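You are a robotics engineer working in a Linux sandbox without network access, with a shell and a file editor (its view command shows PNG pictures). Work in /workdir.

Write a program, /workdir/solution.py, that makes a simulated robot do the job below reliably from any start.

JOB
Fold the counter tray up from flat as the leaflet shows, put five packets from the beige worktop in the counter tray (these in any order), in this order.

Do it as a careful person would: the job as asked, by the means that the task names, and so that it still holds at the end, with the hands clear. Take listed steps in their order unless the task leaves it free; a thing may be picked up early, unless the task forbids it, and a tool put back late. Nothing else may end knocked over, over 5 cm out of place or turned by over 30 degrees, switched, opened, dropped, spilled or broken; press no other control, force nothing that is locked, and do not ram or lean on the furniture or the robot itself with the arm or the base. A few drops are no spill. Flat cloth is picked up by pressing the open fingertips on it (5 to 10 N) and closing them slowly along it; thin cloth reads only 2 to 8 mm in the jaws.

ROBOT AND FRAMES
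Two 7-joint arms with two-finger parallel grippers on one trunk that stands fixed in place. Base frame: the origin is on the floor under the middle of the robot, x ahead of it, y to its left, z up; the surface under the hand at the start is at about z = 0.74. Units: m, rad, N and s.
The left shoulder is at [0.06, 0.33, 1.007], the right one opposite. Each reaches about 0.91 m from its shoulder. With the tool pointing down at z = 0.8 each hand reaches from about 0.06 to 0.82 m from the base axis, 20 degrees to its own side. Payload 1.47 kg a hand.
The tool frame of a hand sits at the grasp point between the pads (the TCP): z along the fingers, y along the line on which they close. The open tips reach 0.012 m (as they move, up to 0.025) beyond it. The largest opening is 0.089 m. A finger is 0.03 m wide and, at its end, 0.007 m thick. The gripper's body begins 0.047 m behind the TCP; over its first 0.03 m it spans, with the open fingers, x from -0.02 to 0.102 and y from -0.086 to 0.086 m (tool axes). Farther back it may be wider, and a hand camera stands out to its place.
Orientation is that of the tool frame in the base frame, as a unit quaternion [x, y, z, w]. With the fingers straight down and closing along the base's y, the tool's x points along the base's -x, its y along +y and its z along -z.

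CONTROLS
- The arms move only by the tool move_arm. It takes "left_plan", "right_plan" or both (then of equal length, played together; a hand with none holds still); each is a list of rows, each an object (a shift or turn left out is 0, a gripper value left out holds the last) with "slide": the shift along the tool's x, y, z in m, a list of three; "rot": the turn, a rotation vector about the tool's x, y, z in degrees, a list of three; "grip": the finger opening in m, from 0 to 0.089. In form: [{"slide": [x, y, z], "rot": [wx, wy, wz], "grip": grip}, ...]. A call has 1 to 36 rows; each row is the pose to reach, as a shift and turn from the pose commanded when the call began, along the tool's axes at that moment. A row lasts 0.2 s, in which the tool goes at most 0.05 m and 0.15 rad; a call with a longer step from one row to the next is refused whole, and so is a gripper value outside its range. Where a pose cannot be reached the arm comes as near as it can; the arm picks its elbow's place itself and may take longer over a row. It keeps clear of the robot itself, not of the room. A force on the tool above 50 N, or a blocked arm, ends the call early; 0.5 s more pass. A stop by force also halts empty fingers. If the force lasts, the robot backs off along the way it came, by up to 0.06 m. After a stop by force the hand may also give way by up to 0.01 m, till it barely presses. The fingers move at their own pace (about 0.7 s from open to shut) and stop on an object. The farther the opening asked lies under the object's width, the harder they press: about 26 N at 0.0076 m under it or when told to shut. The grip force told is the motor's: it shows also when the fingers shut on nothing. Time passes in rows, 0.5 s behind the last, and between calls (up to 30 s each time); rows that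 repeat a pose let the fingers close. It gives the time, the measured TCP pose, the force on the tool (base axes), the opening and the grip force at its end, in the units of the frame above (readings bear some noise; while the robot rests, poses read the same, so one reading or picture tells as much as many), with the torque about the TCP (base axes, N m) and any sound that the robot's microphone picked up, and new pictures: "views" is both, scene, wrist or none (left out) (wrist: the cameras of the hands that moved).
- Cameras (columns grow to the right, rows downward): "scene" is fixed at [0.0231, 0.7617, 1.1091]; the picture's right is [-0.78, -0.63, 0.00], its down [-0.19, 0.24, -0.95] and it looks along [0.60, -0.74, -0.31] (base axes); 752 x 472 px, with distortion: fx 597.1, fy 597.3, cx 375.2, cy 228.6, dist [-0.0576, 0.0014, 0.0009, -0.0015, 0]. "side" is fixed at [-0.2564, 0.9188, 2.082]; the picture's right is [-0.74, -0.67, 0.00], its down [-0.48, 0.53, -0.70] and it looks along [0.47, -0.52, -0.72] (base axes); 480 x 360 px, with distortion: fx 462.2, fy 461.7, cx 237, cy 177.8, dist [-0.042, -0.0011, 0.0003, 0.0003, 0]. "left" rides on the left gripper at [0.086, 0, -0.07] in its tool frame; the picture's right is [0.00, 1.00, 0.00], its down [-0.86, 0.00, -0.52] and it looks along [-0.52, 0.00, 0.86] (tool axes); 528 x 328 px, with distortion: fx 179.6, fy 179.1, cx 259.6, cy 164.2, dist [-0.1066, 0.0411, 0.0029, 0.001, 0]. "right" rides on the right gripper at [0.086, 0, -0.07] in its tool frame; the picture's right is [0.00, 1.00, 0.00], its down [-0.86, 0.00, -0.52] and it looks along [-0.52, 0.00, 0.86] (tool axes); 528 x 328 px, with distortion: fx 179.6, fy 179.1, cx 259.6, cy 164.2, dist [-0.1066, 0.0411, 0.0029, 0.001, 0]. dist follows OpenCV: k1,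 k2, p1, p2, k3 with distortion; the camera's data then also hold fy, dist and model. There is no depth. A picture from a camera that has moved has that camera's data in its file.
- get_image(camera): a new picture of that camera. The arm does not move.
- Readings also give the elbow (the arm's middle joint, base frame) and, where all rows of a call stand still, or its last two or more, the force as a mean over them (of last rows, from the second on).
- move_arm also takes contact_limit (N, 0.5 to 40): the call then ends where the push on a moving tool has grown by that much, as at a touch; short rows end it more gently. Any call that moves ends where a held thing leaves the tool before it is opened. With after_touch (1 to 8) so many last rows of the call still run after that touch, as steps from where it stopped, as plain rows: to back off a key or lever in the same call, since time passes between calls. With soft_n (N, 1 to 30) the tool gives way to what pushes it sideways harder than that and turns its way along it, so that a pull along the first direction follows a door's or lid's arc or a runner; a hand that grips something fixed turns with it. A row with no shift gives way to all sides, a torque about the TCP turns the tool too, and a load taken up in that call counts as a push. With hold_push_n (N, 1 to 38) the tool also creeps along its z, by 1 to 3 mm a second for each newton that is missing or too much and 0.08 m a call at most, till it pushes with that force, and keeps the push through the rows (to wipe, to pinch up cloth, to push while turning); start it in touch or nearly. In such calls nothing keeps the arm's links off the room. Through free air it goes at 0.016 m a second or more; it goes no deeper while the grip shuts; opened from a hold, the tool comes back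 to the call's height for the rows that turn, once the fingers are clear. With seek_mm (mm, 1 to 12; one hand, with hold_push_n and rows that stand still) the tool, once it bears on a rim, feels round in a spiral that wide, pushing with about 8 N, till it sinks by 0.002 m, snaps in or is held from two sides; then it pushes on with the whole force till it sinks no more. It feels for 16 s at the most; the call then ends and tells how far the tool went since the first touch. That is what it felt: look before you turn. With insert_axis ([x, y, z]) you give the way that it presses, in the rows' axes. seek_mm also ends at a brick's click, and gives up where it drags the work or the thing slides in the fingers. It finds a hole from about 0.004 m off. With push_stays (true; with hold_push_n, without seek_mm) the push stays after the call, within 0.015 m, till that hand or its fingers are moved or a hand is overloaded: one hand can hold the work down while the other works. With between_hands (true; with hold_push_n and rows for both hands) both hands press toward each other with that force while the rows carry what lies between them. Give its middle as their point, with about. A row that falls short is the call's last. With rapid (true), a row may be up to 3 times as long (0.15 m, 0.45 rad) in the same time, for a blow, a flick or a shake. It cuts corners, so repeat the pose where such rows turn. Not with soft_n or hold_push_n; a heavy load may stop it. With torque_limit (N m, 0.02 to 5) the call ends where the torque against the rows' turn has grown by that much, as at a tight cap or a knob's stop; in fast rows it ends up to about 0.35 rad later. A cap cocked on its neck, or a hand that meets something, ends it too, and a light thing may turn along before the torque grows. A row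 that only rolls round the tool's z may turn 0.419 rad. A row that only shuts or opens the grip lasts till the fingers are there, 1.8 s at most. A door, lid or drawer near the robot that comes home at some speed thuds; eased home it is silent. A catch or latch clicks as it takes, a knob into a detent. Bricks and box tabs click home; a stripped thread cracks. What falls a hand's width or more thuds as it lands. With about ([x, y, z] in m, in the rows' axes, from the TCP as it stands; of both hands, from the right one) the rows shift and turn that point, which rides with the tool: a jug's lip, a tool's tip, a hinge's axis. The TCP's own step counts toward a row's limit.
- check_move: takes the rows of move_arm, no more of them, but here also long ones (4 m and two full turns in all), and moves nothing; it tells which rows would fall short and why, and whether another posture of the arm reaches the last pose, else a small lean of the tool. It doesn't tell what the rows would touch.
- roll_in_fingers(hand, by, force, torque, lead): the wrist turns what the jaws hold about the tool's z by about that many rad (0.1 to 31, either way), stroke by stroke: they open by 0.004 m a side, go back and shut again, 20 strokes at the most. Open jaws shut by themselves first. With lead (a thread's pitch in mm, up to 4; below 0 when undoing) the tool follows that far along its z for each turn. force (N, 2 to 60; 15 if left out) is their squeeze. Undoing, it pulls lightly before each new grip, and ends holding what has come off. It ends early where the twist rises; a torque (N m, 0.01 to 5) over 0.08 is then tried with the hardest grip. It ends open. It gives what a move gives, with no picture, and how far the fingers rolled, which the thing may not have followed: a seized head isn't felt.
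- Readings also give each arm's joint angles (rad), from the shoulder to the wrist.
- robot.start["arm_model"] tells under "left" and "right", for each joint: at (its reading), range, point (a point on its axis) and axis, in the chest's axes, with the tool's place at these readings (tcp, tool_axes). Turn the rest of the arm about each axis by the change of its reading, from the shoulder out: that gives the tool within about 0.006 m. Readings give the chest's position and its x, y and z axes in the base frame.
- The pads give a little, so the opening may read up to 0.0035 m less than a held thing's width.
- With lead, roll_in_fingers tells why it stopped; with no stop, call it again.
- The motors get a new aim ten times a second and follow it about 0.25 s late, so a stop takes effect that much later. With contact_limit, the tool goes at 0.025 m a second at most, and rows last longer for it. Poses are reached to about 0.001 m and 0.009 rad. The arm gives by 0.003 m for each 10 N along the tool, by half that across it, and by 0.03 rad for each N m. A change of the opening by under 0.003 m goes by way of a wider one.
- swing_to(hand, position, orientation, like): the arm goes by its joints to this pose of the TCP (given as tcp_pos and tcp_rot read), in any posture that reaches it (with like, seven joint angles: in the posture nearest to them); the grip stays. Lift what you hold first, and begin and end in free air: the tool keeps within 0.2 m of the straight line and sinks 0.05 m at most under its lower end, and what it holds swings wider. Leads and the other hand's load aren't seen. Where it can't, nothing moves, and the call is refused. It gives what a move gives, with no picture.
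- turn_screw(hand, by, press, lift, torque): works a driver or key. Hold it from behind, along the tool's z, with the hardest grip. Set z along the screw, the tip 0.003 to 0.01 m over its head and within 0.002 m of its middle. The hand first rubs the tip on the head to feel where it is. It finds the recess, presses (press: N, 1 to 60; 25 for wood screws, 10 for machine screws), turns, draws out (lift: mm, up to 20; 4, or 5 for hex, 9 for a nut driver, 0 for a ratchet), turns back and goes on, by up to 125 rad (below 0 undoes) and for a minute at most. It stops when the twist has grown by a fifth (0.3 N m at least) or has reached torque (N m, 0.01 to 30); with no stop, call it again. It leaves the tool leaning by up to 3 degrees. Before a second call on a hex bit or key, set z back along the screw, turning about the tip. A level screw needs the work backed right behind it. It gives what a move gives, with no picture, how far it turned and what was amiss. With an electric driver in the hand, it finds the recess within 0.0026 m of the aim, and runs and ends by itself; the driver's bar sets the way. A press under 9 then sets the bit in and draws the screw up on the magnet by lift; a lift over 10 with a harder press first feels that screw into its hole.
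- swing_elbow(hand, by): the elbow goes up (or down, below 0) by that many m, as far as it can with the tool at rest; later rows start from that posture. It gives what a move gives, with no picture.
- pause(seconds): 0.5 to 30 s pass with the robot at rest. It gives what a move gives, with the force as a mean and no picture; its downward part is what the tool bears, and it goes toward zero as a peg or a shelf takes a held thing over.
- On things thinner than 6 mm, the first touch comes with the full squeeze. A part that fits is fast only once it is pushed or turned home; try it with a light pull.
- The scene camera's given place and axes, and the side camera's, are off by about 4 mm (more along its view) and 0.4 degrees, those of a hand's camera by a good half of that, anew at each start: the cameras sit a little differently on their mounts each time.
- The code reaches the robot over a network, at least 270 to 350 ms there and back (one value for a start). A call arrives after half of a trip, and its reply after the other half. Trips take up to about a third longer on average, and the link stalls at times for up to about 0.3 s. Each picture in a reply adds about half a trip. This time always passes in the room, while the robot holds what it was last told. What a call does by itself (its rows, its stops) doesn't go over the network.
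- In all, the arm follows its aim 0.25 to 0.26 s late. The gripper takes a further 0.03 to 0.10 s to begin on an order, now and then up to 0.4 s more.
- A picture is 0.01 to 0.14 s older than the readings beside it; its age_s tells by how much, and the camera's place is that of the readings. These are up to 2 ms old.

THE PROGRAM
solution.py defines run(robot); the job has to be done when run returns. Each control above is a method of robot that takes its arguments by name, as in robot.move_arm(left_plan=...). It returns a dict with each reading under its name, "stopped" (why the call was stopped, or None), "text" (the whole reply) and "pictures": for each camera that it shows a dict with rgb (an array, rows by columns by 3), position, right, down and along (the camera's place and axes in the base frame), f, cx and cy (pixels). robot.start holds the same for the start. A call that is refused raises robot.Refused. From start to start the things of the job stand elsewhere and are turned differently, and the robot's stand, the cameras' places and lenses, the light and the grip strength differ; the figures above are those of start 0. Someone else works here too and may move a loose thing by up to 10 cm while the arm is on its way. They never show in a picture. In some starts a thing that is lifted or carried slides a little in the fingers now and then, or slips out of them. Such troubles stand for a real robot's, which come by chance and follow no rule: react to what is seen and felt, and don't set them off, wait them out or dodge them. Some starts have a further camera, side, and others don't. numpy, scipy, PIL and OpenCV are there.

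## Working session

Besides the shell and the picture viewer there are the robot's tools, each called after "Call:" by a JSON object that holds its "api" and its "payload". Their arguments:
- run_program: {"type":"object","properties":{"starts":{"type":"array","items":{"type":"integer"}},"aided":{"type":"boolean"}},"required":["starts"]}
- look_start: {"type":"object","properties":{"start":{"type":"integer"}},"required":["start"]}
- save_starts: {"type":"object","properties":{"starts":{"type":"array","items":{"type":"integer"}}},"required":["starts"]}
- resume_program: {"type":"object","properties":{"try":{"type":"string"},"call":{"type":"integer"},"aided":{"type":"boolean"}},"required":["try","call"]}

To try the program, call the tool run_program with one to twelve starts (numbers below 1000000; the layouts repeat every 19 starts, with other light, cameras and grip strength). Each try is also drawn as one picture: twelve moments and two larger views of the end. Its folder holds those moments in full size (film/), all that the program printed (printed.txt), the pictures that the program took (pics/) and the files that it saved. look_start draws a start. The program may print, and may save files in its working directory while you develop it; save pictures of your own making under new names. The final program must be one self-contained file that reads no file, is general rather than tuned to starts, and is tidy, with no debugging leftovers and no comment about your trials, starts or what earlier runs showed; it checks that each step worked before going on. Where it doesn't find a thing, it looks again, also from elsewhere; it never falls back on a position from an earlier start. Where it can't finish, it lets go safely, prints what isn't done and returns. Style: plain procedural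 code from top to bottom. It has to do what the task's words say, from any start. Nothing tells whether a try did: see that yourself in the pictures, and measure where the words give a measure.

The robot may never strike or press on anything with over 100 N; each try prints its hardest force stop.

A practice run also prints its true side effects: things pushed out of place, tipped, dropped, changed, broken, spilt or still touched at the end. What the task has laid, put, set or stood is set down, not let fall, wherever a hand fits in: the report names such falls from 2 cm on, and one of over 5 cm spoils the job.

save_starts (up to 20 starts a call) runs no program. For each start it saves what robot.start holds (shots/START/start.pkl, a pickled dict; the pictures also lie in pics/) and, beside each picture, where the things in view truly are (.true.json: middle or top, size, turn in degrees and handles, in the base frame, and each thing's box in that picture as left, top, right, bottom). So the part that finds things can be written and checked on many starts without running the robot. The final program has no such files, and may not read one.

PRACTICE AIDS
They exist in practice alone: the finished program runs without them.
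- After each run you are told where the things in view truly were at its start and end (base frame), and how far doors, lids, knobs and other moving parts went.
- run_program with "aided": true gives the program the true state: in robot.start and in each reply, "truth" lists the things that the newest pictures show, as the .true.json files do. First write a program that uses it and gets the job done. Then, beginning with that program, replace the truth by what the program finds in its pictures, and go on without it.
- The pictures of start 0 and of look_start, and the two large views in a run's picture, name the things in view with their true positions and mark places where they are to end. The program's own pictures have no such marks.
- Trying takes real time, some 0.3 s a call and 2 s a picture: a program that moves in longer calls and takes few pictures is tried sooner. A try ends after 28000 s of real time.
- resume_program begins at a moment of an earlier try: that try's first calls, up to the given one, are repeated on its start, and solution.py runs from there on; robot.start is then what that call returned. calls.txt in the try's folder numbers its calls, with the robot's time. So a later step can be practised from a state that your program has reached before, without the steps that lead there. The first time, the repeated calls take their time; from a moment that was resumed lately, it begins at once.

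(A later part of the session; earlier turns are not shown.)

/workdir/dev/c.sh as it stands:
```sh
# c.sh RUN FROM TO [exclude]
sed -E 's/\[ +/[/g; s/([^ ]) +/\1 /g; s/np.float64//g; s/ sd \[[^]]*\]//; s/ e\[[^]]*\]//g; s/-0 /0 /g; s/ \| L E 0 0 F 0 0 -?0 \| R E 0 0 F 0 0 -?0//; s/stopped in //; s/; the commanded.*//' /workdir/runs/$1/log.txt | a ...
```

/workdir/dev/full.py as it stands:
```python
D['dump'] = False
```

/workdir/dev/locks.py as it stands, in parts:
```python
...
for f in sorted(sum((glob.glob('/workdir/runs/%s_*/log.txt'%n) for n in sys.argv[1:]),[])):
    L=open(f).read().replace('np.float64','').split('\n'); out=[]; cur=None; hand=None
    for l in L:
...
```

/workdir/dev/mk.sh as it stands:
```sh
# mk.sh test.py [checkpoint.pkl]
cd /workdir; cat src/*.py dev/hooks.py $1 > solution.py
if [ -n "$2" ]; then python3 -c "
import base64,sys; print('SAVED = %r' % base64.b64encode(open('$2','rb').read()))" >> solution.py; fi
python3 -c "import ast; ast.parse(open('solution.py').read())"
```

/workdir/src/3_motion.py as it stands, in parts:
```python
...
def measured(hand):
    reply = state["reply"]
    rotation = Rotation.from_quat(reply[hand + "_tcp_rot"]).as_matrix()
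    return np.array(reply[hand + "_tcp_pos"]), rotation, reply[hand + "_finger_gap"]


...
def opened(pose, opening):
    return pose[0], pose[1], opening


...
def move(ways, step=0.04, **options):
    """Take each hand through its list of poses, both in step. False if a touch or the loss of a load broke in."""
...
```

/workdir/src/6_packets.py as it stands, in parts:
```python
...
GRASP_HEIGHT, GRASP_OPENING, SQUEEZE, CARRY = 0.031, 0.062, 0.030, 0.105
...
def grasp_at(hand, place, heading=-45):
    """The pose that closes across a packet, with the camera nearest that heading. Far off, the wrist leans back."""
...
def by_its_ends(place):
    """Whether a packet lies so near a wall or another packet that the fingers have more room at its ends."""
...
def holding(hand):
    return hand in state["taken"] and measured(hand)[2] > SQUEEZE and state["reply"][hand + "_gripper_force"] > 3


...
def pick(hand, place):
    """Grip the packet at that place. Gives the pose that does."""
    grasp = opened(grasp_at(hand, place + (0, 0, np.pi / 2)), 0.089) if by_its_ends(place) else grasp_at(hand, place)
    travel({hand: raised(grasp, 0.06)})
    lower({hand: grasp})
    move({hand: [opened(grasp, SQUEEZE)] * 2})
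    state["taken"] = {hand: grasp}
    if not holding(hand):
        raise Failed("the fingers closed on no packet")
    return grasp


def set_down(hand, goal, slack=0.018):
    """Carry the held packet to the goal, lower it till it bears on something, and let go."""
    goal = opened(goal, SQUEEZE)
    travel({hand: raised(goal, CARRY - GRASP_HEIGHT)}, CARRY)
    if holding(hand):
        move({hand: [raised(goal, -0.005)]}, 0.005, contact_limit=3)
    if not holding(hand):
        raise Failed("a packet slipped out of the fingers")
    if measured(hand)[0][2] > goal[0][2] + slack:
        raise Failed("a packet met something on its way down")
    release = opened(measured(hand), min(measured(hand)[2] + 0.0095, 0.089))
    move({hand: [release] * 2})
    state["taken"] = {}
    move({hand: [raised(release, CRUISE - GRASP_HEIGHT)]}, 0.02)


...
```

Call:
{"api": "resume_program", "payload": {"try": "136_start210", "call": 389}}

```text
start 210: the program ran to its end; ended at 817 s after 0 calls; force stops 0; side effects: taster broken; picture: runs/142_start210/film.png
truly, at the start (base frame, m): counter tray middle [0.637, 0.084, 0.741], turned -128.0 degrees; packet middle [0.708, 0.395, 0.76], turned -71.0 degrees; counter tray inside top [0.641, 0.081, 0.743], turned -128.0 degrees; packet middle [0.62, -0.347, 0.76], turned -93.0 degrees; packet middle [0.595, 0.408, 0.76], turned -118.0 degrees; packet middle [0.502, -0.229, 0.76], turned -59.0 degrees; packet middle [0.51, 0.39, 0.76], turned -82.0 degrees; counter tray right inner wall middle [0.489, -0.104, 0.741], turned to 0.0 degrees (shut 90.0, open 0.0); counter tray right wall top middle [0.508, -0.081, 0.741], turned to 0.0 degrees (shut 90.0, open 0.0); counter tray right outer wall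 middle [0.526, -0.058, 0.741], turned to 0.0 degrees (shut 90.0, open 0.0); counter tray right front ear middle [0.443, 0.002, 0.741], turned to 0.0 degrees (shut 90.0, open 0.0); counter tray right back ear middle [0.603, -0.124, 0.741], turned to 0.0 degrees (shut 90.0, open 0.0); counter tray front wall middle [0.556, 0.147, 0.741], turned to 0.0 degrees (shut 90.0, open 0.0); counter tray back wall middle [0.718, 0.02, 0.741], turned to 0.0 degrees (shut 90.0, open 0.0); counter tray left front ear middle [0.672, 0.291, 0.741], turned to 0.0 degrees (shut 90.0, open 0.0)
truly, at the end (base frame, m): counter tray middle [0.543, -0.089, 0.741], turned -91.0 degrees; packet middle [0.524, -0.491, 0.76], turned -58.0 degrees; counter tray inside top [0.547, -0.089, 0.743], turned -91.0 degrees; packet middle [0.516, -0.136, 0.763], turned -1.0 degrees; packet middle [0.595, 0.408, 0.76], turned -118.0 degrees; packet middle [0.51, 0.39, 0.76], turned -82.0 degrees; packet middle [0.708, 0.395, 0.76], turned -71.0 degrees; counter tray left wall top middle [0.546, 0.061, 0.794], turned to 94.1 degrees (shut 90.0, open 0.0); counter tray left outer wall middle [0.546, 0.064, 0.768], turned to 89.5 degrees (shut 90.0, open 0.0); counter tray right wall top middle [0.541, -0.239, 0.794], turned to 94.7 degrees (shut 90.0, open 0.0); counter tray right front ear middle [0.497, -0.239, 0.769], turned to 89.6 degrees (shut 90.0, open 0.0); counter tray right inner wall middle [0.541, -0.235, 0.768], turned to 84.5 degrees (shut 90.0, open 0.0); counter tray front wall middle [0.465, -0.088, 0.768], turned to 86.1 degrees (shut 90.0, open 0.0); counter tray back wall middle [0.62, -0.09, 0.768], turned to 88.7 degrees (shut 90.0, open 0.0); leaflet middle [0.965, 0.041, 0.873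], turned -98.0 degrees
truly, parts that move: counter tray right inner wall turns from 90 (shut) to 0 (open) degrees: 0 at the start, 0 to 84.5 on the way, 84.5 at the end; counter tray right wall top turns from 90 (shut) to 0 (open) degrees: 0 at the start, 0 to 94.7 on the way, 94.7 at the end; counter tray right outer wall turns from 90 (shut) to 0 (open) degrees: 0 at the start, 0 to 89.5 on the way, 89.5 at the end; counter tray right front ear turns from 90 (shut) to 0 (open) degrees: 0 at the start, 0 to 89.6 on the way, 89.6 at the end; counter tray right back ear turns from 90 (shut) to 0 (open) degrees: 0 at the start, 0 to 0 on the way, 0 at the end; counter tray front wall turns from 90 (shut) to 0 (open) degrees: 0 at the start, 0 to 86.1 on the way, 86.1 at the end; counter tray back wall turns from 90 (shut) to 0 (open) degrees: 0 at the start, 0 to 88.7 on the way, 88.7 at the end; counter tray left front ear turns from 90 (shut) to 0 (open) degrees: 0 at the start, 0 to 0 on the way, 0 at the end
time: 816.5
left_tcp_pos: [0.5439, 0.1719, 0.9297]
left_tcp_rot: [0.711, 0.703, -0.002, -0.001]
left_contact_force: [0.5, 0.9, 0.3]
left_torque: [0.03, 0.01, -0.01]
left_finger_gap: 0.0557
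left_gripper_force: 0.0
left_joint angles: [0.494, 0.169, -0.19, 1.946, 0.04, 1.031, 1.847]
left_elbow: [0.1549, 0.2908, 1.2874]
right_tcp_pos: [0.5282, -0.4903, 0.7727]
right_tcp_rot: [0.876, -0.482, 0.002, 0.001]
right_contact_force: [0.2, -0.2, 0.0]
right_torque: [0.0, 0.01, 0.0]
right_finger_gap: 0.0628
right_gripper_force: 0.1
right_joint angles: [-0.443, 0.394, 0.113, 2.147, -0.079, 0.602, 0.731]
right_elbow: [0.2078, -0.3933, 1.2564]
right joints allow a turn about the tool's z of: [3.142, -4.363]
chest position: [0.0001, -0.0001, 1.0071]
chest axes: [[1.0, 0.0, 0.0], [0.0, 1.0, 0.0], [0.0, 0.0, 1.0]]
```

```bash
cd /workdir; for d in runs/13[01234]_start* runs/12[0-9]_start*; do [ -f $d/log.txt ] && echo "$(basename $d): $(grep -E ' pick:[0-9]' $d/log.txt | grep -oE 'g[0-9.]+/[0-9]+' | tr '\n' ' ')"; done | grep -v ': $' | tail -50; diff src_bak9/6_packets.py src/6_packets.py | head -80; grep -n "SQUEEZE =\|SQUEEZE," src_bak*/6_packets.py | grep GRASP_HEIGHT,
```

```text
130_start104: g37.4/26 g37.9/28 g37.5/26 g37.3/25 g36.8/24 
131_start104: g37.8/27 g38.1/26 g37.7/26 g37.2/25 g37.1/24 
131_start105: g36.5/24 g38.0/27 g38.1/27 g38.0/27 g37.2/17 
131_start108: g37.8/25 g37.0/25 g37.9/28 g36.3/23 g37.2/26 g37.0/26 g36.9/24 g36.2/25 g37.0/27 
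131_start110: g37.5/26 g37.6/26 g36.8/24 g37.4/27 g36.9/24 g37.1/26 g37.4/26 g37.7/26 
131_start111: g36.3/23 g37.2/25 g37.7/26 g36.6/24 g37.8/26 g37.1/25 g36.5/26 
131_start112: g38.5/16 g38.3/16 g38.2/17 g38.5/17 g38.3/16 g37.9/17 g38.3/16 g38.4/17 
131_start113: g37.9/20 g30.1/0 g38.0/20 g38.8/20 g38.7/21 g38.2/16 g38.0/20 g38.4/19 g38.3/15 g38.0/20 
131_start114: g36.4/23 g37.8/28 g38.0/27 g35.6/24 g37.5/27 g37.1/27 g37.4/26 
131_start115: g38.2/21 g38.1/20 g37.9/21 g37.5/21 g37.9/21 g37.9/21 g37.8/20 g37.8/21 g38.1/22 
131_start116: g36.8/24 g37.4/26 g38.0/27 g37.4/26 g37.1/22 g37.8/27 
131_start117: g37.8/21 g38.0/25 g37.7/21 g37.8/21 g37.9/24 g37.6/21 g37.6/21 g38.1/22 
131_start118: g29.7/0 g37.7/26 g37.4/26 g38.2/20 g37.4/26 g37.2/21 g38.0/24 g37.5/26 g37.5/21 
121_start47: g37.7/25 g38.0/27 g37.5/26 g37.2/25 g37.1/24 
121_start58: g37.9/19 g37.9/19 
121_start59: g29.6/0 g37.6/26 g38.1/27 g37.7/22 g37.5/26 g37.9/27 g37.4/24 
121_start62: g30.3/0 g37.6/25 g37.8/25 g37.9/23 g37.6/26 g37.1/24 g37.5/26 g37.5/25 
121_start63: g37.6/26 g38.0/27 g38.1/21 g37.1/26 g37.5/26 g36.9/24 
121_start68: g37.6/25 g36.7/24 g38.1/27 g36.4/23 g35.8/25 g37.1/25 g37.5/26 
128_start58: g38.1/19 g38.0/20 g38.4/15 g37.9/19 g38.2/19 g38.1/19 g38.3/14 
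128_start69: g36.9/25 g30.0/0 g38.4/27 g37.3/24 g37.6/26 g37.3/19 g37.6/26 
128_start70: g30.0/0 g38.1/24 g37.9/22 g38.1/24 g37.1/23 g38.2/24 g37.9/24 g38.1/24 g38.0/22 
128_start71: g38.2/28 g37.8/26 g37.6/25 g37.7/27 g36.6/24 g37.8/27 g37.1/26 g38.4/27 g37.0/25 g37.4/26 
128_start72: g37.5/27 g37.7/26 g36.7/24 g37.6/27 g36.7/24 g37.0/26 g37.6/26 
128_start73: g36.7/23 g37.6/25 g37.5/25 g37.6/25 g36.1/24 g37.4/25 g37.2/26 
128_start74: g37.7/20 g37.5/21 g37.8/21 g37.9/21 g38.0/21 g37.6/21 g38.2/21 
128_start75: g38.1/21 g37.9/22 g30.2/0 g38.0/21 g39.0/22 g37.9/21 g38.1/17 g38.0/20 g38.4/22 g38.5/20 
132c132,134
<         needs = [overreach(back, 0.018, 0.168), 0.2 * (0.02 - places[:, 2] * SIDE[back]), 0.45 - places[:, 0]]
---
>         arm = at((0, 0.13))[:, 0] - SHOULDER[:2] * (1, SIDE[back])
>         past_other_arm = (places[:, 2] - np.arctan2(arm[:, 1], arm[:, 0])) * SIDE[back]
>         needs = [overreach(back, 0.018, 0.168), 0.22 * (0.545 - past_other_arm), 0.45 - places[:, 0]]
144c146
<         if shortfall(state["tray"][None], hand)[0] <= 0:
---
>         if shortfall(state["tray"][None], hand)[0] + state["margin"] <= 0:
148c150
<     cost = np.array([effort + 20 * np.maximum(shortfall(places, hand) + 0.015, 0) for hand in HANDS])
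---
>     cost = np.array([effort + 20 * np.maximum(shortfall(places, hand) + state["margin"] + 0.015, 0) for hand in HANDS])
src_bak1/6_packets.py:4:GRASP_HEIGHT, GRASP_OPENING, SQUEEZE, CARRY = 0.031, 0.066, 0.030, 0.105
src_bak10/6_packets.py:4:GRASP_HEIGHT, GRASP_OPENING, SQUEEZE, CARRY = 0.031, 0.062, 0.030, 0.105
src_bak11/6_packets.py:4:GRASP_HEIGHT, GRASP_OPENING, SQUEEZE, CARRY = 0.031, 0.062, 0.030, 0.105
src_bak12/6_packets.py:4:GRASP_HEIGHT, GRASP_OPENING, SQUEEZE, CARRY = 0.031, 0.062, 0.030, 0.105
src_bak2/6_packets.py:4:GRASP_HEIGHT, GRASP_OPENING, SQUEEZE, CARRY = 0.031, 0.066, 0.030, 0.105
src_bak3/6_packets.py:4:GRASP_HEIGHT, GRASP_OPENING, SQUEEZE, CARRY = 0.031, 0.062, 0.030, 0.105
src_bak4/6_packets.py:4:GRASP_HEIGHT, GRASP_OPENING, SQUEEZE, CARRY = 0.031, 0.062, 0.030, 0.105
src_bak5/6_packets.py:4:GRASP_HEIGHT, GRASP_OPENING, SQUEEZE, CARRY = 0.031, 0.062, 0.030, 0.105
src_bak6/6_packets.py:4:GRASP_HEIGHT, GRASP_OPENING, SQUEEZE, CARRY = 0.031, 0.062, 0.030, 0.105
src_bak7/6_packets.py:4:GRASP_HEIGHT, GRASP_OPENING, SQUEEZE, CARRY = 0.031, 0.062, 0.030, 0.105
src_bak8/6_packets.py:4:GRASP_HEIGHT, GRASP_OPENING, SQUEEZE, CARRY = 0.031, 0.062, 0.030, 0.105
src_bak9/6_packets.py:4:GRASP_HEIGHT, GRASP_OPENING, SQUEEZE, CARRY = 0.031, 0.062, 0.030, 0.105
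```

Call:
{"api": "resume_program", "payload": {"try": "136_start210", "call": 376}}

```text
start 210: the program ran to its end; ended at 792 s after 0 calls; force stops 0; side effects: taster broken; taster is still touched; picture: runs/143_start210/film.png
truly, at the start (base frame, m): counter tray middle [0.637, 0.084, 0.741], turned -128.0 degrees; packet middle [0.708, 0.395, 0.76], turned -71.0 degrees; counter tray inside top [0.641, 0.081, 0.743], turned -128.0 degrees; packet middle [0.62, -0.347, 0.76], turned -93.0 degrees; packet middle [0.595, 0.408, 0.76], turned -118.0 degrees; packet middle [0.502, -0.229, 0.76], turned -59.0 degrees; packet middle [0.51, 0.39, 0.76], turned -82.0 degrees; counter tray right inner wall middle [0.489, -0.104, 0.741], turned to 0.0 degrees (shut 90.0, open 0.0); counter tray right wall top middle [0.508, -0.081, 0.741], turned to 0.0 degrees (shut 90.0, open 0.0); counter tray right outer wall middle [0.526, -0.058, 0.741], turned to 0.0 degrees (shut 90.0, open 0.0); counter tray right front ear middle [0.443, 0.002, 0.741], turned to 0.0 degrees (shut 90.0, open 0.0); counter tray right back ear middle [0.603, -0.124, 0.741], turned to 0.0 degrees (shut 90.0, open 0.0); counter tray front wall middle [0.556, 0.147, 0.741], turned to 0.0 degrees (shut 90.0, open 0.0); counter tray back wall middle [0.718, 0.02, 0.741], turned to 0.0 degrees (shut 90.0, open 0.0); counter tray left front ear middle [0.672, 0.291, 0.741], turned to 0.0 degrees (shut 90.0, open 0.0)
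truly, at the end (base frame, m): counter tray middle [0.543, -0.089, 0.741], turned -91.0 degrees; packet middle [0.524, -0.491, 0.76], turned -58.0 degrees; counter tray inside top [0.547, -0.089, 0.743], turned -91.0 degrees; packet middle [0.722, -0.402, 0.76], turned -92.0 degrees; packet middle [0.595, 0.408, 0.76], turned -118.0 degrees; packet middle [0.51, 0.39, 0.76], turned -82.0 degrees; packet middle [0.708, 0.395, 0.76], turned -71.0 degrees; counter tray left wall top middle [0.546, 0.061, 0.794], turned to 94.1 degrees (shut 90.0, open 0.0); counter tray left outer wall middle [0.546, 0.064, 0.768], turned to 89.5 degrees (shut 90.0, open 0.0); counter tray right outer wall middle [0.541, -0.243, 0.768], turned to 89.5 degrees (shut 90.0, open 0.0); counter tray right wall top middle [0.541, -0.239, 0.794], turned to 94.7 degrees (shut 90.0, open 0.0); counter tray right inner wall middle [0.541, -0.235, 0.768], turned to 84.5 degrees (shut 90.0, open 0.0); counter tray right front ear middle [0.497, -0.239, 0.769], turned to 89.6 degrees (shut 90.0, open 0.0); counter tray front wall middle [0.465, -0.088, 0.768], turned to 86.1 degrees (shut 90.0, open 0.0); counter tray back wall middle [0.62, -0.09, 0.768], turned to 88.7 degrees (shut 90.0, open 0.0); leaflet middle [0.965, 0.041, 0.873], turned -98.0 degrees
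truly, parts that move: counter tray right inner wall turns from 90 (shut) to 0 (open) degrees: 0 at the start, 0 to 84.5 on the way, 84.5 at the end; counter tray right wall top turns from 90 (shut) to 0 (open) degrees: 0 at the start, 0 to 94.7 on the way, 94.7 at the end; counter tray right outer wall turns from 90 (shut) to 0 (open) degrees: 0 at the start, 0 to 89.5 on the way, 89.5 at the end; counter tray right front ear turns from 90 (shut) to 0 (open) degrees: 0 at the start, 0 to 89.6 on the way, 89.6 at the end; counter tray right back ear turns from 90 (shut) to 0 (open) degrees: 0 at the start, 0 to 0 on the way, 0 at the end; counter tray front wall turns from 90 (shut) to 0 (open) degrees: 0 at the start, 0 to 86.1 on the way, 86.1 at the end; counter tray back wall turns from 90 (shut) to 0 (open) degrees: 0 at the start, 0 to 88.7 on the way, 88.7 at the end; counter tray left front ear turns from 90 (shut) to 0 (open) degrees: 0 at the start, 0 to 0 on the way, 0 at the end
time: 792.2
left_tcp_pos: [0.5461, 0.1713, 0.9299]
left_tcp_rot: [0.711, 0.703, -0.002, -0.001]
left_contact_force: [0.5, 0.9, 0.3]
left_torque: [0.03, 0.01, -0.01]
left_finger_gap: 0.0557
left_gripper_force: 0.0
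left_joint angles: [0.494, 0.178, -0.19, 1.936, 0.042, 1.033, 1.845]
left_elbow: [0.1569, 0.2898, 1.2864]
right_tcp_pos: [0.7224, -0.4029, 0.7719]
right_tcp_rot: [-0.691, 0.722, -0.002, 0.002]
right_contact_force: [0.6, 0.1, 2.2]
right_torque: [0.02, -0.03, 0.0]
right_finger_gap: 0.036
right_gripper_force: 27.3
right_joint angles: [-0.148, 0.902, 0.058, 1.267, -0.054, 0.967, 1.532]
right_elbow: [0.3198, -0.3653, 1.1464]
right joints allow a turn about the tool's z of: [1.745, -4.887]
chest position: [0.0001, -0.0001, 1.0071]
chest axes: [[1.0, 0.0, 0.0001], [0.0, 1.0, 0.0], [-0.0001, 0.0, 1.0]]
```

```bash
cd /workdir; grep -hE ' pick:[0-9]' runs/*/log.txt | grep -oE 'r e.*g[0-9.]+/[0-9]+|l e.*g[0-9.]+/[0-9]+' | grep -oE 'g[0-9.]+/[0-9]+$' | awk -F'[g/]' '$2>41 || ($2<35 && $3>2) {printf "%s ", $0} END {print "n=" NR}'; cat > solution.py <<'E'
def run(robot):
    for g in (0.042, 0.0387, 0.0354, 0.0321):
        r = robot.move_arm(right_plan=[{"grip": g}, {"grip": g}], views="none")
        print(g, r["time"], r["right_finger_gap"], r["right_gripper_force"], r["right_contact_force"], r.get("heard"), r["stopped"])
E
```

```text
g66.0/0 g65.5/0 g65.9/0 g65.9/0 g66.4/0 g65.8/0 g65.8/0 g66.5/0 g66.8/0 g65.7/0 g66.6/0 g66.1/0 g65.8/0 g65.7/0 g66.0/0 g66.3/0 g65.7/0 g66.5/0 g65.6/0 g66.3/0 n=590
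```

Call:
{"api": "resume_program", "payload": {"try": "136_start210", "call": 375}}

```text
start 210: the program ran to its end; ended at 797 s after 4 calls; force stops 0; side effects: taster is still touched; picture: runs/144_start210/film.png
truly, at the start (base frame, m): counter tray middle [0.637, 0.084, 0.741], turned -128.0 degrees; packet middle [0.708, 0.395, 0.76], turned -71.0 degrees; counter tray inside top [0.641, 0.081, 0.743], turned -128.0 degrees; packet middle [0.62, -0.347, 0.76], turned -93.0 degrees; packet middle [0.595, 0.408, 0.76], turned -118.0 degrees; packet middle [0.502, -0.229, 0.76], turned -59.0 degrees; packet middle [0.51, 0.39, 0.76], turned -82.0 degrees; counter tray right inner wall middle [0.489, -0.104, 0.741], turned to 0.0 degrees (shut 90.0, open 0.0); counter tray right wall top middle [0.508, -0.081, 0.741], turned to 0.0 degrees (shut 90.0, open 0.0); counter tray right outer wall middle [0.526, -0.058, 0.741], turned to 0.0 degrees (shut 90.0, open 0.0); counter tray right front ear middle [0.443, 0.002, 0.741], turned to 0.0 degrees (shut 90.0, open 0.0); counter tray right back ear middle [0.603, -0.124, 0.741], turned to 0.0 degrees (shut 90.0, open 0.0); counter tray front wall middle [0.556, 0.147, 0.741], turned to 0.0 degrees (shut 90.0, open 0.0); counter tray back wall middle [0.718, 0.02, 0.741], turned to 0.0 degrees (shut 90.0, open 0.0); counter tray left front ear middle [0.672, 0.291, 0.741], turned to 0.0 degrees (shut 90.0, open 0.0)
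truly, at the end (base frame, m): counter tray middle [0.543, -0.089, 0.741], turned -91.0 degrees; packet middle [0.524, -0.491, 0.76], turned -58.0 degrees; counter tray inside top [0.547, -0.089, 0.743], turned -91.0 degrees; packet middle [0.72, -0.402, 0.76], turned -93.0 degrees; packet middle [0.595, 0.408, 0.76], turned -118.0 degrees; packet middle [0.51, 0.39, 0.76], turned -82.0 degrees; packet middle [0.708, 0.395, 0.76], turned -71.0 degrees; counter tray left wall top middle [0.546, 0.061, 0.794], turned to 94.1 degrees (shut 90.0, open 0.0); counter tray left outer wall middle [0.546, 0.064, 0.768], turned to 89.5 degrees (shut 90.0, open 0.0); counter tray right outer wall middle [0.541, -0.243, 0.768], turned to 89.5 degrees (shut 90.0, open 0.0); counter tray right wall top middle [0.541, -0.239, 0.794], turned to 94.7 degrees (shut 90.0, open 0.0); counter tray right inner wall middle [0.541, -0.235, 0.768], turned to 84.5 degrees (shut 90.0, open 0.0); counter tray right front ear middle [0.497, -0.239, 0.769], turned to 89.6 degrees (shut 90.0, open 0.0); counter tray front wall middle [0.465, -0.088, 0.768], turned to 86.1 degrees (shut 90.0, open 0.0); counter tray back wall middle [0.62, -0.09, 0.768], turned to 88.7 degrees (shut 90.0, open 0.0); leaflet middle [0.965, 0.041, 0.873], turned -98.0 degrees
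truly, parts that move: counter tray right inner wall turns from 90 (shut) to 0 (open) degrees: 0 at the start, 0 to 84.5 on the way, 84.5 at the end; counter tray right wall top turns from 90 (shut) to 0 (open) degrees: 0 at the start, 0 to 94.7 on the way, 94.7 at the end; counter tray right outer wall turns from 90 (shut) to 0 (open) degrees: 0 at the start, 0 to 89.5 on the way, 89.5 at the end; counter tray right front ear turns from 90 (shut) to 0 (open) degrees: 0 at the start, 0 to 89.6 on the way, 89.6 at the end; counter tray right back ear turns from 90 (shut) to 0 (open) degrees: 0 at the start, 0 to 0 on the way, 0 at the end; counter tray front wall turns from 90 (shut) to 0 (open) degrees: 0 at the start, 0 to 86.1 on the way, 86.1 at the end; counter tray back wall turns from 90 (shut) to 0 (open) degrees: 0 at the start, 0 to 88.7 on the way, 88.7 at the end; counter tray left front ear turns from 90 (shut) to 0 (open) degrees: 0 at the start, 0 to 0 on the way, 0 at the end
0.042 792.2 0.0417 0.1 [-0.5, 0.7, 0.4] None None
0.0387 793.5 0.0389 0.0 [-0.5, 0.1, -0.1] None None
0.0354 795.3 0.0357 24.6 [-0.8, -0.9, -0.9] None None
0.0321 796.8 0.0358 16.4 [-1.1, -0.3, 0.0] None None
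```

```bash
cd /workdir; cat > solution.py <<'E'
def run(robot):
    def go(*gs):
        r = robot.move_arm(right_plan=[{"grip": g} for g in gs], views="none")
        out = "%s t%.1f g%.1f/%.1f" % (gs, r["time"], r["right_finger_gap"]*1000, r["right_gripper_force"])
        for _ in range(2):
            r = robot.pause(seconds=0.5)
            out += " | g%.1f/%.1f" % (r["right_finger_gap"]*1000, r["right_gripper_force"])
        print(out, r["right_contact_force"])
    for g in (0.034, 0.035, 0.036, 0.037, 0.033, 0.034):
        go(g, g)
        robot.move_arm(right_plan=[{"grip": 0.062}] * 2, views="none")
E
```

```text
(no output)
```

Call:
{"api": "resume_program", "payload": {"try": "136_start210", "call": 375}}

```text
start 210: the program ran to its end; ended at 829 s after 24 calls; force stops 0; side effects: none; picture: runs/145_start210/film.png
truly, at the start (base frame, m): counter tray middle [0.637, 0.084, 0.741], turned -128.0 degrees; packet middle [0.708, 0.395, 0.76], turned -71.0 degrees; counter tray inside top [0.641, 0.081, 0.743], turned -128.0 degrees; packet middle [0.62, -0.347, 0.76], turned -93.0 degrees; packet middle [0.595, 0.408, 0.76], turned -118.0 degrees; packet middle [0.502, -0.229, 0.76], turned -59.0 degrees; packet middle [0.51, 0.39, 0.76], turned -82.0 degrees; counter tray right inner wall middle [0.489, -0.104, 0.741], turned to 0.0 degrees (shut 90.0, open 0.0); counter tray right wall top middle [0.508, -0.081, 0.741], turned to 0.0 degrees (shut 90.0, open 0.0); counter tray right outer wall middle [0.526, -0.058, 0.741], turned to 0.0 degrees (shut 90.0, open 0.0); counter tray right front ear middle [0.443, 0.002, 0.741], turned to 0.0 degrees (shut 90.0, open 0.0); counter tray right back ear middle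 [0.603, -0.124, 0.741], turned to 0.0 degrees (shut 90.0, open 0.0); counter tray front wall middle [0.556, 0.147, 0.741], turned to 0.0 degrees (shut 90.0, open 0.0); counter tray back wall middle [0.718, 0.02, 0.741], turned to 0.0 degrees (shut 90.0, open 0.0); counter tray left front ear middle [0.672, 0.291, 0.741], turned to 0.0 degrees (shut 90.0, open 0.0)
truly, at the end (base frame, m): counter tray middle [0.543, -0.089, 0.741], turned -91.0 degrees; packet middle [0.524, -0.491, 0.76], turned -58.0 degrees; counter tray inside top [0.547, -0.089, 0.743], turned -91.0 degrees; packet middle [0.72, -0.402, 0.76], turned -92.0 degrees; packet middle [0.595, 0.408, 0.76], turned -118.0 degrees; packet middle [0.51, 0.39, 0.76], turned -82.0 degrees; packet middle [0.708, 0.395, 0.76], turned -71.0 degrees; counter tray left wall top middle [0.546, 0.061, 0.794], turned to 94.1 degrees (shut 90.0, open 0.0); counter tray left outer wall middle [0.546, 0.064, 0.768], turned to 89.5 degrees (shut 90.0, open 0.0); counter tray right outer wall middle [0.541, -0.243, 0.768], turned to 89.5 degrees (shut 90.0, open 0.0); counter tray right wall top middle [0.541, -0.239, 0.794], turned to 94.7 degrees (shut 90.0, open 0.0); counter tray right inner wall middle [0.541, -0.235, 0.768], turned to 84.5 degrees (shut 90.0, open 0.0); counter tray front wall middle [0.465, -0.088, 0.768], turned to 86.1 degrees (shut 90.0, open 0.0); counter tray back wall middle [0.62, -0.09, 0.768], turned to 88.7 degrees (shut 90.0, open 0.0); leaflet middle [0.965, 0.041, 0.873], turned -98.0 degrees
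truly, parts that move: counter tray right inner wall turns from 90 (shut) to 0 (open) degrees: 0 at the start, 0 to 84.5 on the way, 84.5 at the end; counter tray right wall top turns from 90 (shut) to 0 (open) degrees: 0 at the start, 0 to 94.7 on the way, 94.7 at the end; counter tray right outer wall turns from 90 (shut) to 0 (open) degrees: 0 at the start, 0 to 89.5 on the way, 89.5 at the end; counter tray right front ear turns from 90 (shut) to 0 (open) degrees: 0 at the start, 0 to 0 on the way, 0 at the end; counter tray right back ear turns from 90 (shut) to 0 (open) degrees: 0 at the start, 0 to 0 on the way, 0 at the end; counter tray front wall turns from 90 (shut) to 0 (open) degrees: 0 at the start, 0 to 86.1 on the way, 86.1 at the end; counter tray back wall turns from 90 (shut) to 0 (open) degrees: 0 at the start, 0 to 88.7 on the way, 88.7 at the end; counter tray left front ear turns from 90 (shut) to 0 (open) degrees: 0 at the start, 0 to 0 on the way, 0 at the end
(0.034, 0.034) t792.9 g36.5/8.1 | g36.5/7.9 | g36.5/7.5 [-0.7, -0.8, -0.9]
(0.035, 0.035) t798.7 g36.8/3.9 | g36.8/4.4 | g36.8/4.1 [0.4, 0.9, 0.7]
(0.036, 0.036) t805.5 g36.7/2.8 | g36.7/2.2 | g36.7/2.9 [0.2, 0.5, -0.8]
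(0.037, 0.037) t811.3 g37.2/1.4 | g37.2/0.4 | g37.2/1.5 [-0.4, -0.3, 0.3]
(0.033, 0.033) t817.5 g36.2/10.7 | g36.2/11.3 | g36.2/11.2 [0.0, 0.1, -0.5]
(0.034, 0.034) t824.3 g36.5/8.5 | g36.5/8.3 | g36.5/8.4 [-0.1, -0.5, -0.4]
```

```bash
cd /workdir; grep -lE 'g(5|6|7|8)[0-9]\.[0-9]/(1|2)[0-9]' runs/*/log.txt | tail; grep -HE '(pick|set_down|grip|run):[0-9]+ .*g(5|6|7|8)[0-9]\.[0-9]/(1|2)[0-9]' runs/*/log.txt | cut -c1-220 | tail; grep -l "by_its_ends\|np.pi / 2" dev/*.py; cat dev/t7.py; grep -c "slipped" runs/1[23]*/log.txt | grep -v ':0'
```

```text
runs/131_start108/log.txt
runs/131_start110/log.txt
runs/131_start111/log.txt
runs/131_start112/log.txt
runs/131_start113/log.txt
runs/131_start114/log.txt
runs/131_start115/log.txt
runs/131_start116/log.txt
runs/131_start117/log.txt
runs/131_start118/log.txt
dev/clean_129.py
dev/clean_136.py
dev/hooks.py
def run(robot):
    begin(robot); D['scene'] = False
    try:
        state['packets'].sort(key=lambda p: abs(p[1]))
        n = sum(hand_for(p) == 'right' for p in state['packets'])
        slots = {'left': SLOTS[n:], 'right': SLOTS[:n][::-1]}
        while state['packets']:
            try: stow(0, slots[hand_for(state['packets'][0])].pop(0))
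            except Failed as e:
                log('FAILED', e)
                if any(holding(h) for h in HANDS): raise
            dump_views('inside', look_inside())
        checkpoint('done')
    except Failed as e:
        import traceback; log('FAILED', e, [(f.name, f.lineno) for f in traceback.extract_tb(e.__traceback__)][1:3], angles()); state['robot'].get_image(camera='scene')
runs/121_start59/log.txt:1
runs/128_start58/log.txt:1
runs/131_start108/log.txt:2
runs/131_start110/log.txt:1
runs/131_start112/log.txt:1
runs/131_start118/log.txt:2
```

```bash
cd /workdir; for s in 108 110 112 118; do echo "## $s"; n=$(grep -n "== fold_end('right',)" runs/131_start$s/log.txt | cut -d: -f1); tail -n +$n runs/131_start$s/log.txt | grep -E "pick|set_down|FAILED|STOP|heard|inside|slots|stock" | sed -E 's/ e\[[^]]*\]//g; s/np.float64//g; s/W [0-9?]+ [0-9?]+ \|.*//; s/\[\(.*//; s/the commanded.*//' | cut -c1-130 | grep -B4 -A8 slipped | head -34; done
```

```text
## 108
   373 set_down:11 l f[0 0 0] g46.6/0 
   374 set_down:13 l f[0 1 0] g46.6/0 
   380 pick:5 r f[-1 -1 0] g36.9/24 
      STOP 381 stopped in row 8 (right hand): the held thing left the tool; 
FAILED 384 a packet slipped out of the fingers 
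  inside 4 [0 2 1] [-1 -3  1] [-1  3 -1] [ -3  -1 -17]
  stock 4 [ 654 -432   32]
  slots 0.000 [ 28 -96  90]
  slots 0.000 [ 28 -96  90]
   412 pick:5 r f[0 0 0] g36.2/25 
      STOP 413 stopped in row 10 (right hand): the held thing left the tool; 
FAILED 416 a packet slipped out of the fingers 
  inside 4 [-1  2  0] [ 1  2 -1] [-2 -1 13] [ -1   0 -18]
  stock 4 [ 622 -320   47]
  slots 0.000 [ 28 -96  90]
  slots 0.000 [ 28 -96  90]
   444 pick:5 r f[0 0 0] g37.0/27 
      STOP 449 stopped in row 16 (right hand): the force on the tool changed by as much as was asked; 
   449 set_down:5 r f[1 0 0] g37.0/27 
   450 set_down:11 r f[0 0 0] g45.8/0 
## 110
   356 set_down:11 l f[0 0 0] g46.3/0 
   357 set_down:13 l f[0 0 0] g46.3/0 
   363 pick:5 r f[-1 -1 0] g37.4/26 
      STOP 364 stopped in row 9 (right hand): the held thing left the tool; 
FAILED 367 a packet slipped out of the fingers 
  inside 4 [0 2 0] [-1  1 -1] [1 3 0] [-1 -4 -1]
  stock 4 [ 594 -445   -7]
  slots 0.000 [ 28 -96  90]
  slots 0.000 [ 28 -96  90]
   396 pick:5 r f[0 0 1] g37.7/26 
      STOP 402 stopped in row 16 (right hand): the force on the tool changed by as much as was asked; 
   402 set_down:5 r f[0 1 1] g37.7/27 
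   403 set_down:11 r f[0 -1 1] g47.5/0 
## 112
   488 set_down:11 r f[0 1 0] g47.2/0 
   489 set_down:13 r f[-1 0 0] g47.2/0 
   495 pick:5 l f[0 -2 1] g37.9/17 
      STOP 496 stopped in row 15 (left hand): the held thing left the tool; 
FAILED 498 a packet slipped out of the fingers 
  inside 3 [ 1 -2 -1] [ 0 -2  8] [-1  0 -3]
  stock 3 [397 344  25] [657 279 -29]
  slots 0.002 [28  0 90] [-28  48  90]
  slots 0.002 [28  0 90] [-28  48  90]
   528 pick:5 l f[0 0 -1] g38.3/16 
      STOP 535 stopped in row 16 (left hand): the force on the tool changed by as much as was asked; 
   535 set_down:5 l f[0 0 1] g38.3/17 
   536 set_down:11 l f[0 -1 0] g47.3/0 
## 118
   376 set_down:11 r f[0 0 -1] g46.8/0 
   377 set_down:13 r f[-1 0 0] g46.8/0 
   384 pick:5 l f[0 0 0] g37.4/26 
      STOP 385 stopped in row 11 (left hand): the held thing left the tool; 
FAILED 388 a packet slipped out of the fingers 
  inside 2 [-7  5 -1] [ 0  2 -7]
  stock 2 [693 355   6] [528 230   0] [443 363  -8]
  slots 0.000 [28  0 90] [-28  48  90] [28 96 90]
  slots 0.000 [28  0 90] [-28  48  90] [28 96 90]
   417 pick:5 l f[0 0 -1] g37.2/21 
      STOP 422 stopped in row 16 (left hand): the force on the tool changed by as much as was asked; 
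   422 set_down:5 l f[0 -1 0] g37.2/21 
   423 set_down:11 l f[1 1 0] g46.6/0 
--
   438 set_down:11 l f[0 -1 0] g46.9/0 
   439 set_down:13 l f[0 0 -1] g46.9/0 
   446 pick:5 l f[0 0 -1] g37.5/26 
      STOP 447 stopped in row 10 (left hand): the held thing left the tool; 
FAILED 449 a packet slipped out of the fingers 
  inside 4 [-1 -3 -2] [0 4 2] [0 4 0] [-7  4  0]
  stock 4 [480 303 -28]
  slots 0.000 [28 96 90]
  slots 0.000 [28 96 90]
   477 pick:5 l f[-1 -1 0] g37.5/21 
      STOP 482 stopped in row 16 (left hand): the force on the tool changed by as much as was asked; 
   482 set_down:5 l f[0 0 0] g37.5/22 
   483 set_down:11 l f[0 0 0] g47.1/0 
```

```bash
cd /workdir; cat > solution.py <<'E'
def run(robot):
    robot.move_arm(right_plan=[{"slide": [0, 0, -0.03]}, {"slide": [0, 0, -0.06], "grip": 0.089}], views="none")
    robot.move_arm(right_plan=[{"rot": [0, 0, -7.5 * i], "slide": [0, 0.0003 * i * 0, 0]} for i in range(1, 13)], views="none")
    r = robot.move_arm(right_plan=[{"slide": [0, 0, 0.01 * i]} for i in range(1, 7)], views="none", contact_limit=6)
    print(r["stopped"], r["right_tcp_pos"])
    def go(*gs):
        r = robot.move_arm(right_plan=[{"grip": g} for g in gs], views="none")
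        out = "%s t%.1f g%.1f/%.1f" % (gs, r["time"], r["right_finger_gap"]*1000, r["right_gripper_force"])
        r = robot.pause(seconds=0.5)
        out += " | g%.1f/%.1f" % (r["right_finger_gap"]*1000, r["right_gripper_force"])
        print(out, r["right_contact_force"])
        return r
    for g in (0.074, 0.072, 0.070, 0.067, 0.064, 0.061, 0.058, 0.055, 0.052, 0.049):
        r = go(g, g)
        if r["right_gripper_force"] > 13: break
        robot.move_arm(right_plan=[{"grip": 0.089}] * 2, views="none")
    r = robot.move_arm(right_plan=[{"slide": [0, 0, -0.03]}, {"slide": [0, 0, -0.06]}], views="none")
    print(r["stopped"], r["right_finger_gap"], r["right_gripper_force"])
E
```

```text
(no output)
```

Call:
{"api": "resume_program", "payload": {"try": "136_start210", "call": 375}}

```text
start 210: the program ran to its end; ended at 818 s after 15 calls; force stops 0; side effects: taster is still touched; picture: runs/146_start210/film.png
truly, at the start (base frame, m): counter tray middle [0.637, 0.084, 0.741], turned -128.0 degrees; packet middle [0.708, 0.395, 0.76], turned -71.0 degrees; counter tray inside top [0.641, 0.081, 0.743], turned -128.0 degrees; packet middle [0.62, -0.347, 0.76], turned -93.0 degrees; packet middle [0.595, 0.408, 0.76], turned -118.0 degrees; packet middle [0.502, -0.229, 0.76], turned -59.0 degrees; packet middle [0.51, 0.39, 0.76], turned -82.0 degrees; counter tray right inner wall middle [0.489, -0.104, 0.741], turned to 0.0 degrees (shut 90.0, open 0.0); counter tray right wall top middle [0.508, -0.081, 0.741], turned to 0.0 degrees (shut 90.0, open 0.0); counter tray right outer wall middle [0.526, -0.058, 0.741], turned to 0.0 degrees (shut 90.0, open 0.0); counter tray right front ear middle [0.443, 0.002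, 0.741], turned to 0.0 degrees (shut 90.0, open 0.0); counter tray right back ear middle [0.603, -0.124, 0.741], turned to 0.0 degrees (shut 90.0, open 0.0); counter tray front wall middle [0.556, 0.147, 0.741], turned to 0.0 degrees (shut 90.0, open 0.0); counter tray back wall middle [0.718, 0.02, 0.741], turned to 0.0 degrees (shut 90.0, open 0.0); counter tray left front ear middle [0.672, 0.291, 0.741], turned to 0.0 degrees (shut 90.0, open 0.0)
truly, at the end (base frame, m): counter tray middle [0.543, -0.089, 0.741], turned -91.0 degrees; packet middle [0.524, -0.491, 0.76], turned -58.0 degrees; counter tray inside top [0.547, -0.089, 0.743], turned -91.0 degrees; packet middle [0.718, -0.402, 0.817], turned -93.0 degrees; packet middle [0.595, 0.408, 0.76], turned -118.0 degrees; packet middle [0.51, 0.39, 0.76], turned -82.0 degrees; packet middle [0.708, 0.395, 0.76], turned -71.0 degrees; counter tray left wall top middle [0.546, 0.061, 0.794], turned to 94.1 degrees (shut 90.0, open 0.0); counter tray left outer wall middle [0.546, 0.064, 0.768], turned to 89.5 degrees (shut 90.0, open 0.0); counter tray left inner wall middle [0.545, 0.057, 0.768], turned to 85.1 degrees (shut 90.0, open 0.0); counter tray left front ear middle [0.502, 0.062, 0.769], turned to 89.6 degrees (shut 90.0, open 0.0); counter tray right wall top middle [0.541, -0.239, 0.794], turned to 94.7 degrees (shut 90.0, open 0.0); counter tray right outer wall middle [0.541, -0.243, 0.768], turned to 89.5 degrees (shut 90.0, open 0.0); counter tray right inner wall middle [0.541, -0.235, 0.768], turned to 84.5 degrees (shut 90.0, open 0.0); counter tray front wall middle [0.465, -0.088, 0.768], turned to 86.1 degrees (shut 90.0, open 0.0); counter tray back wall middle [0.62, -0.09,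 0.768], turned to 88.7 degrees (shut 90.0, open 0.0)
truly, parts that move: counter tray right inner wall turns from 90 (shut) to 0 (open) degrees: 0 at the start, 0 to 84.5 on the way, 84.5 at the end; counter tray right wall top turns from 90 (shut) to 0 (open) degrees: 0 at the start, 0 to 94.7 on the way, 94.7 at the end; counter tray right outer wall turns from 90 (shut) to 0 (open) degrees: 0 at the start, 0 to 89.5 on the way, 89.5 at the end; counter tray right front ear turns from 90 (shut) to 0 (open) degrees: 0 at the start, 0 to 0 on the way, 0 at the end; counter tray right back ear turns from 90 (shut) to 0 (open) degrees: 0 at the start, 0 to 0 on the way, 0 at the end; counter tray front wall turns from 90 (shut) to 0 (open) degrees: 0 at the start, 0 to 86.1 on the way, 86.1 at the end; counter tray back wall turns from 90 (shut) to 0 (open) degrees: 0 at the start, 0 to 88.7 on the way, 88.7 at the end; counter tray left front ear turns from 90 (shut) to 0 (open) degrees: 0 at the start, 0 to 89.6 on the way, 89.6 at the end
None [0.7206, -0.4042, 0.773]
(0.074, 0.074) t800.4 g74.8/2.9 | g74.8/3.0 [0.1, 0.5, 1.0]
(0.072, 0.072) t804.7 g73.9/7.1 | g73.9/7.9 [-1.0, 0.5, 0.1]
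(0.07, 0.07) t809.6 g73.3/13.2 | g73.3/11.9 [0.1, 0.5, 0.7]
(0.067, 0.067) t814.9 g71.7/17.0 | g71.7/16.7 [-1.2, 0.1, 3.5]
None 0.0717 16.4
```

```bash
cd /workdir; python3 - <<'E'
p='src/6_packets.py'; s=open(p).read()
def rep(a,b):
    global s
    assert s.count(a)==1, (a, s.count(a)); s=s.replace(a,b)
rep("GRASP_HEIGHT, GRASP_OPENING, SQUEEZE, CARRY = 0.031, 0.062, 0.030, 0.105\n",
    "GRASP_HEIGHT, GRASP_OPENING, CARRY = 0.031, 0.062, 0.105\n# The openings that hold a packet lightly, across it and by its ends. A hard grip can crush it.\nSQUEEZE, END_SQUEEZE = 0.0335, 0.070\n")
rep('''return hand in state["taken"] and measured(hand)[2] > SQUEEZE and state["reply"][hand + "_gripper_force"] > 3''',
    '''return hand in state["taken"] and measured(hand)[2] > state["aim"][hand][2] and state["reply"][hand + "_gripper_force"] > 2''')
rep('''    grasp = opened(grasp_at(hand, place + (0, 0, np.pi / 2)), 0.089) if by_its_ends(place) else grasp_at(hand, place)
''','''    grasp, squeeze = grasp_at(hand, place), SQUEEZE
    if by_its_ends(place):
        grasp, squeeze = opened(grasp_at(hand, place + (0, 0, np.pi / 2)), 0.089), END_SQUEEZE
''')
rep("move({hand: [opened(grasp, SQUEEZE)] * 2})", "move({hand: [opened(grasp, squeeze)] * 2})")
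rep("    goal = opened(goal, SQUEEZE)\n", '    goal = opened(goal, state["aim"][hand][2])\n')
open(p,'w').write(s)
E
grep -n "SQUEEZE" src/*.py; sh dev/mk.sh dev/full.py
```

```text
src/6_packets.py:6:SQUEEZE, END_SQUEEZE = 0.0335, 0.070
src/6_packets.py:71:    grasp, squeeze = grasp_at(hand, place), SQUEEZE
src/6_packets.py:73:        grasp, squeeze = opened(grasp_at(hand, place + (0, 0, np.pi / 2)), 0.089), END_SQUEEZE
src/6_packets.py:238:    travel({hand: opened(raised(grasp_at(hand, from_tray(slot)), CARRY - GRASP_HEIGHT + CARD), SQUEEZE)}, CARRY)
```

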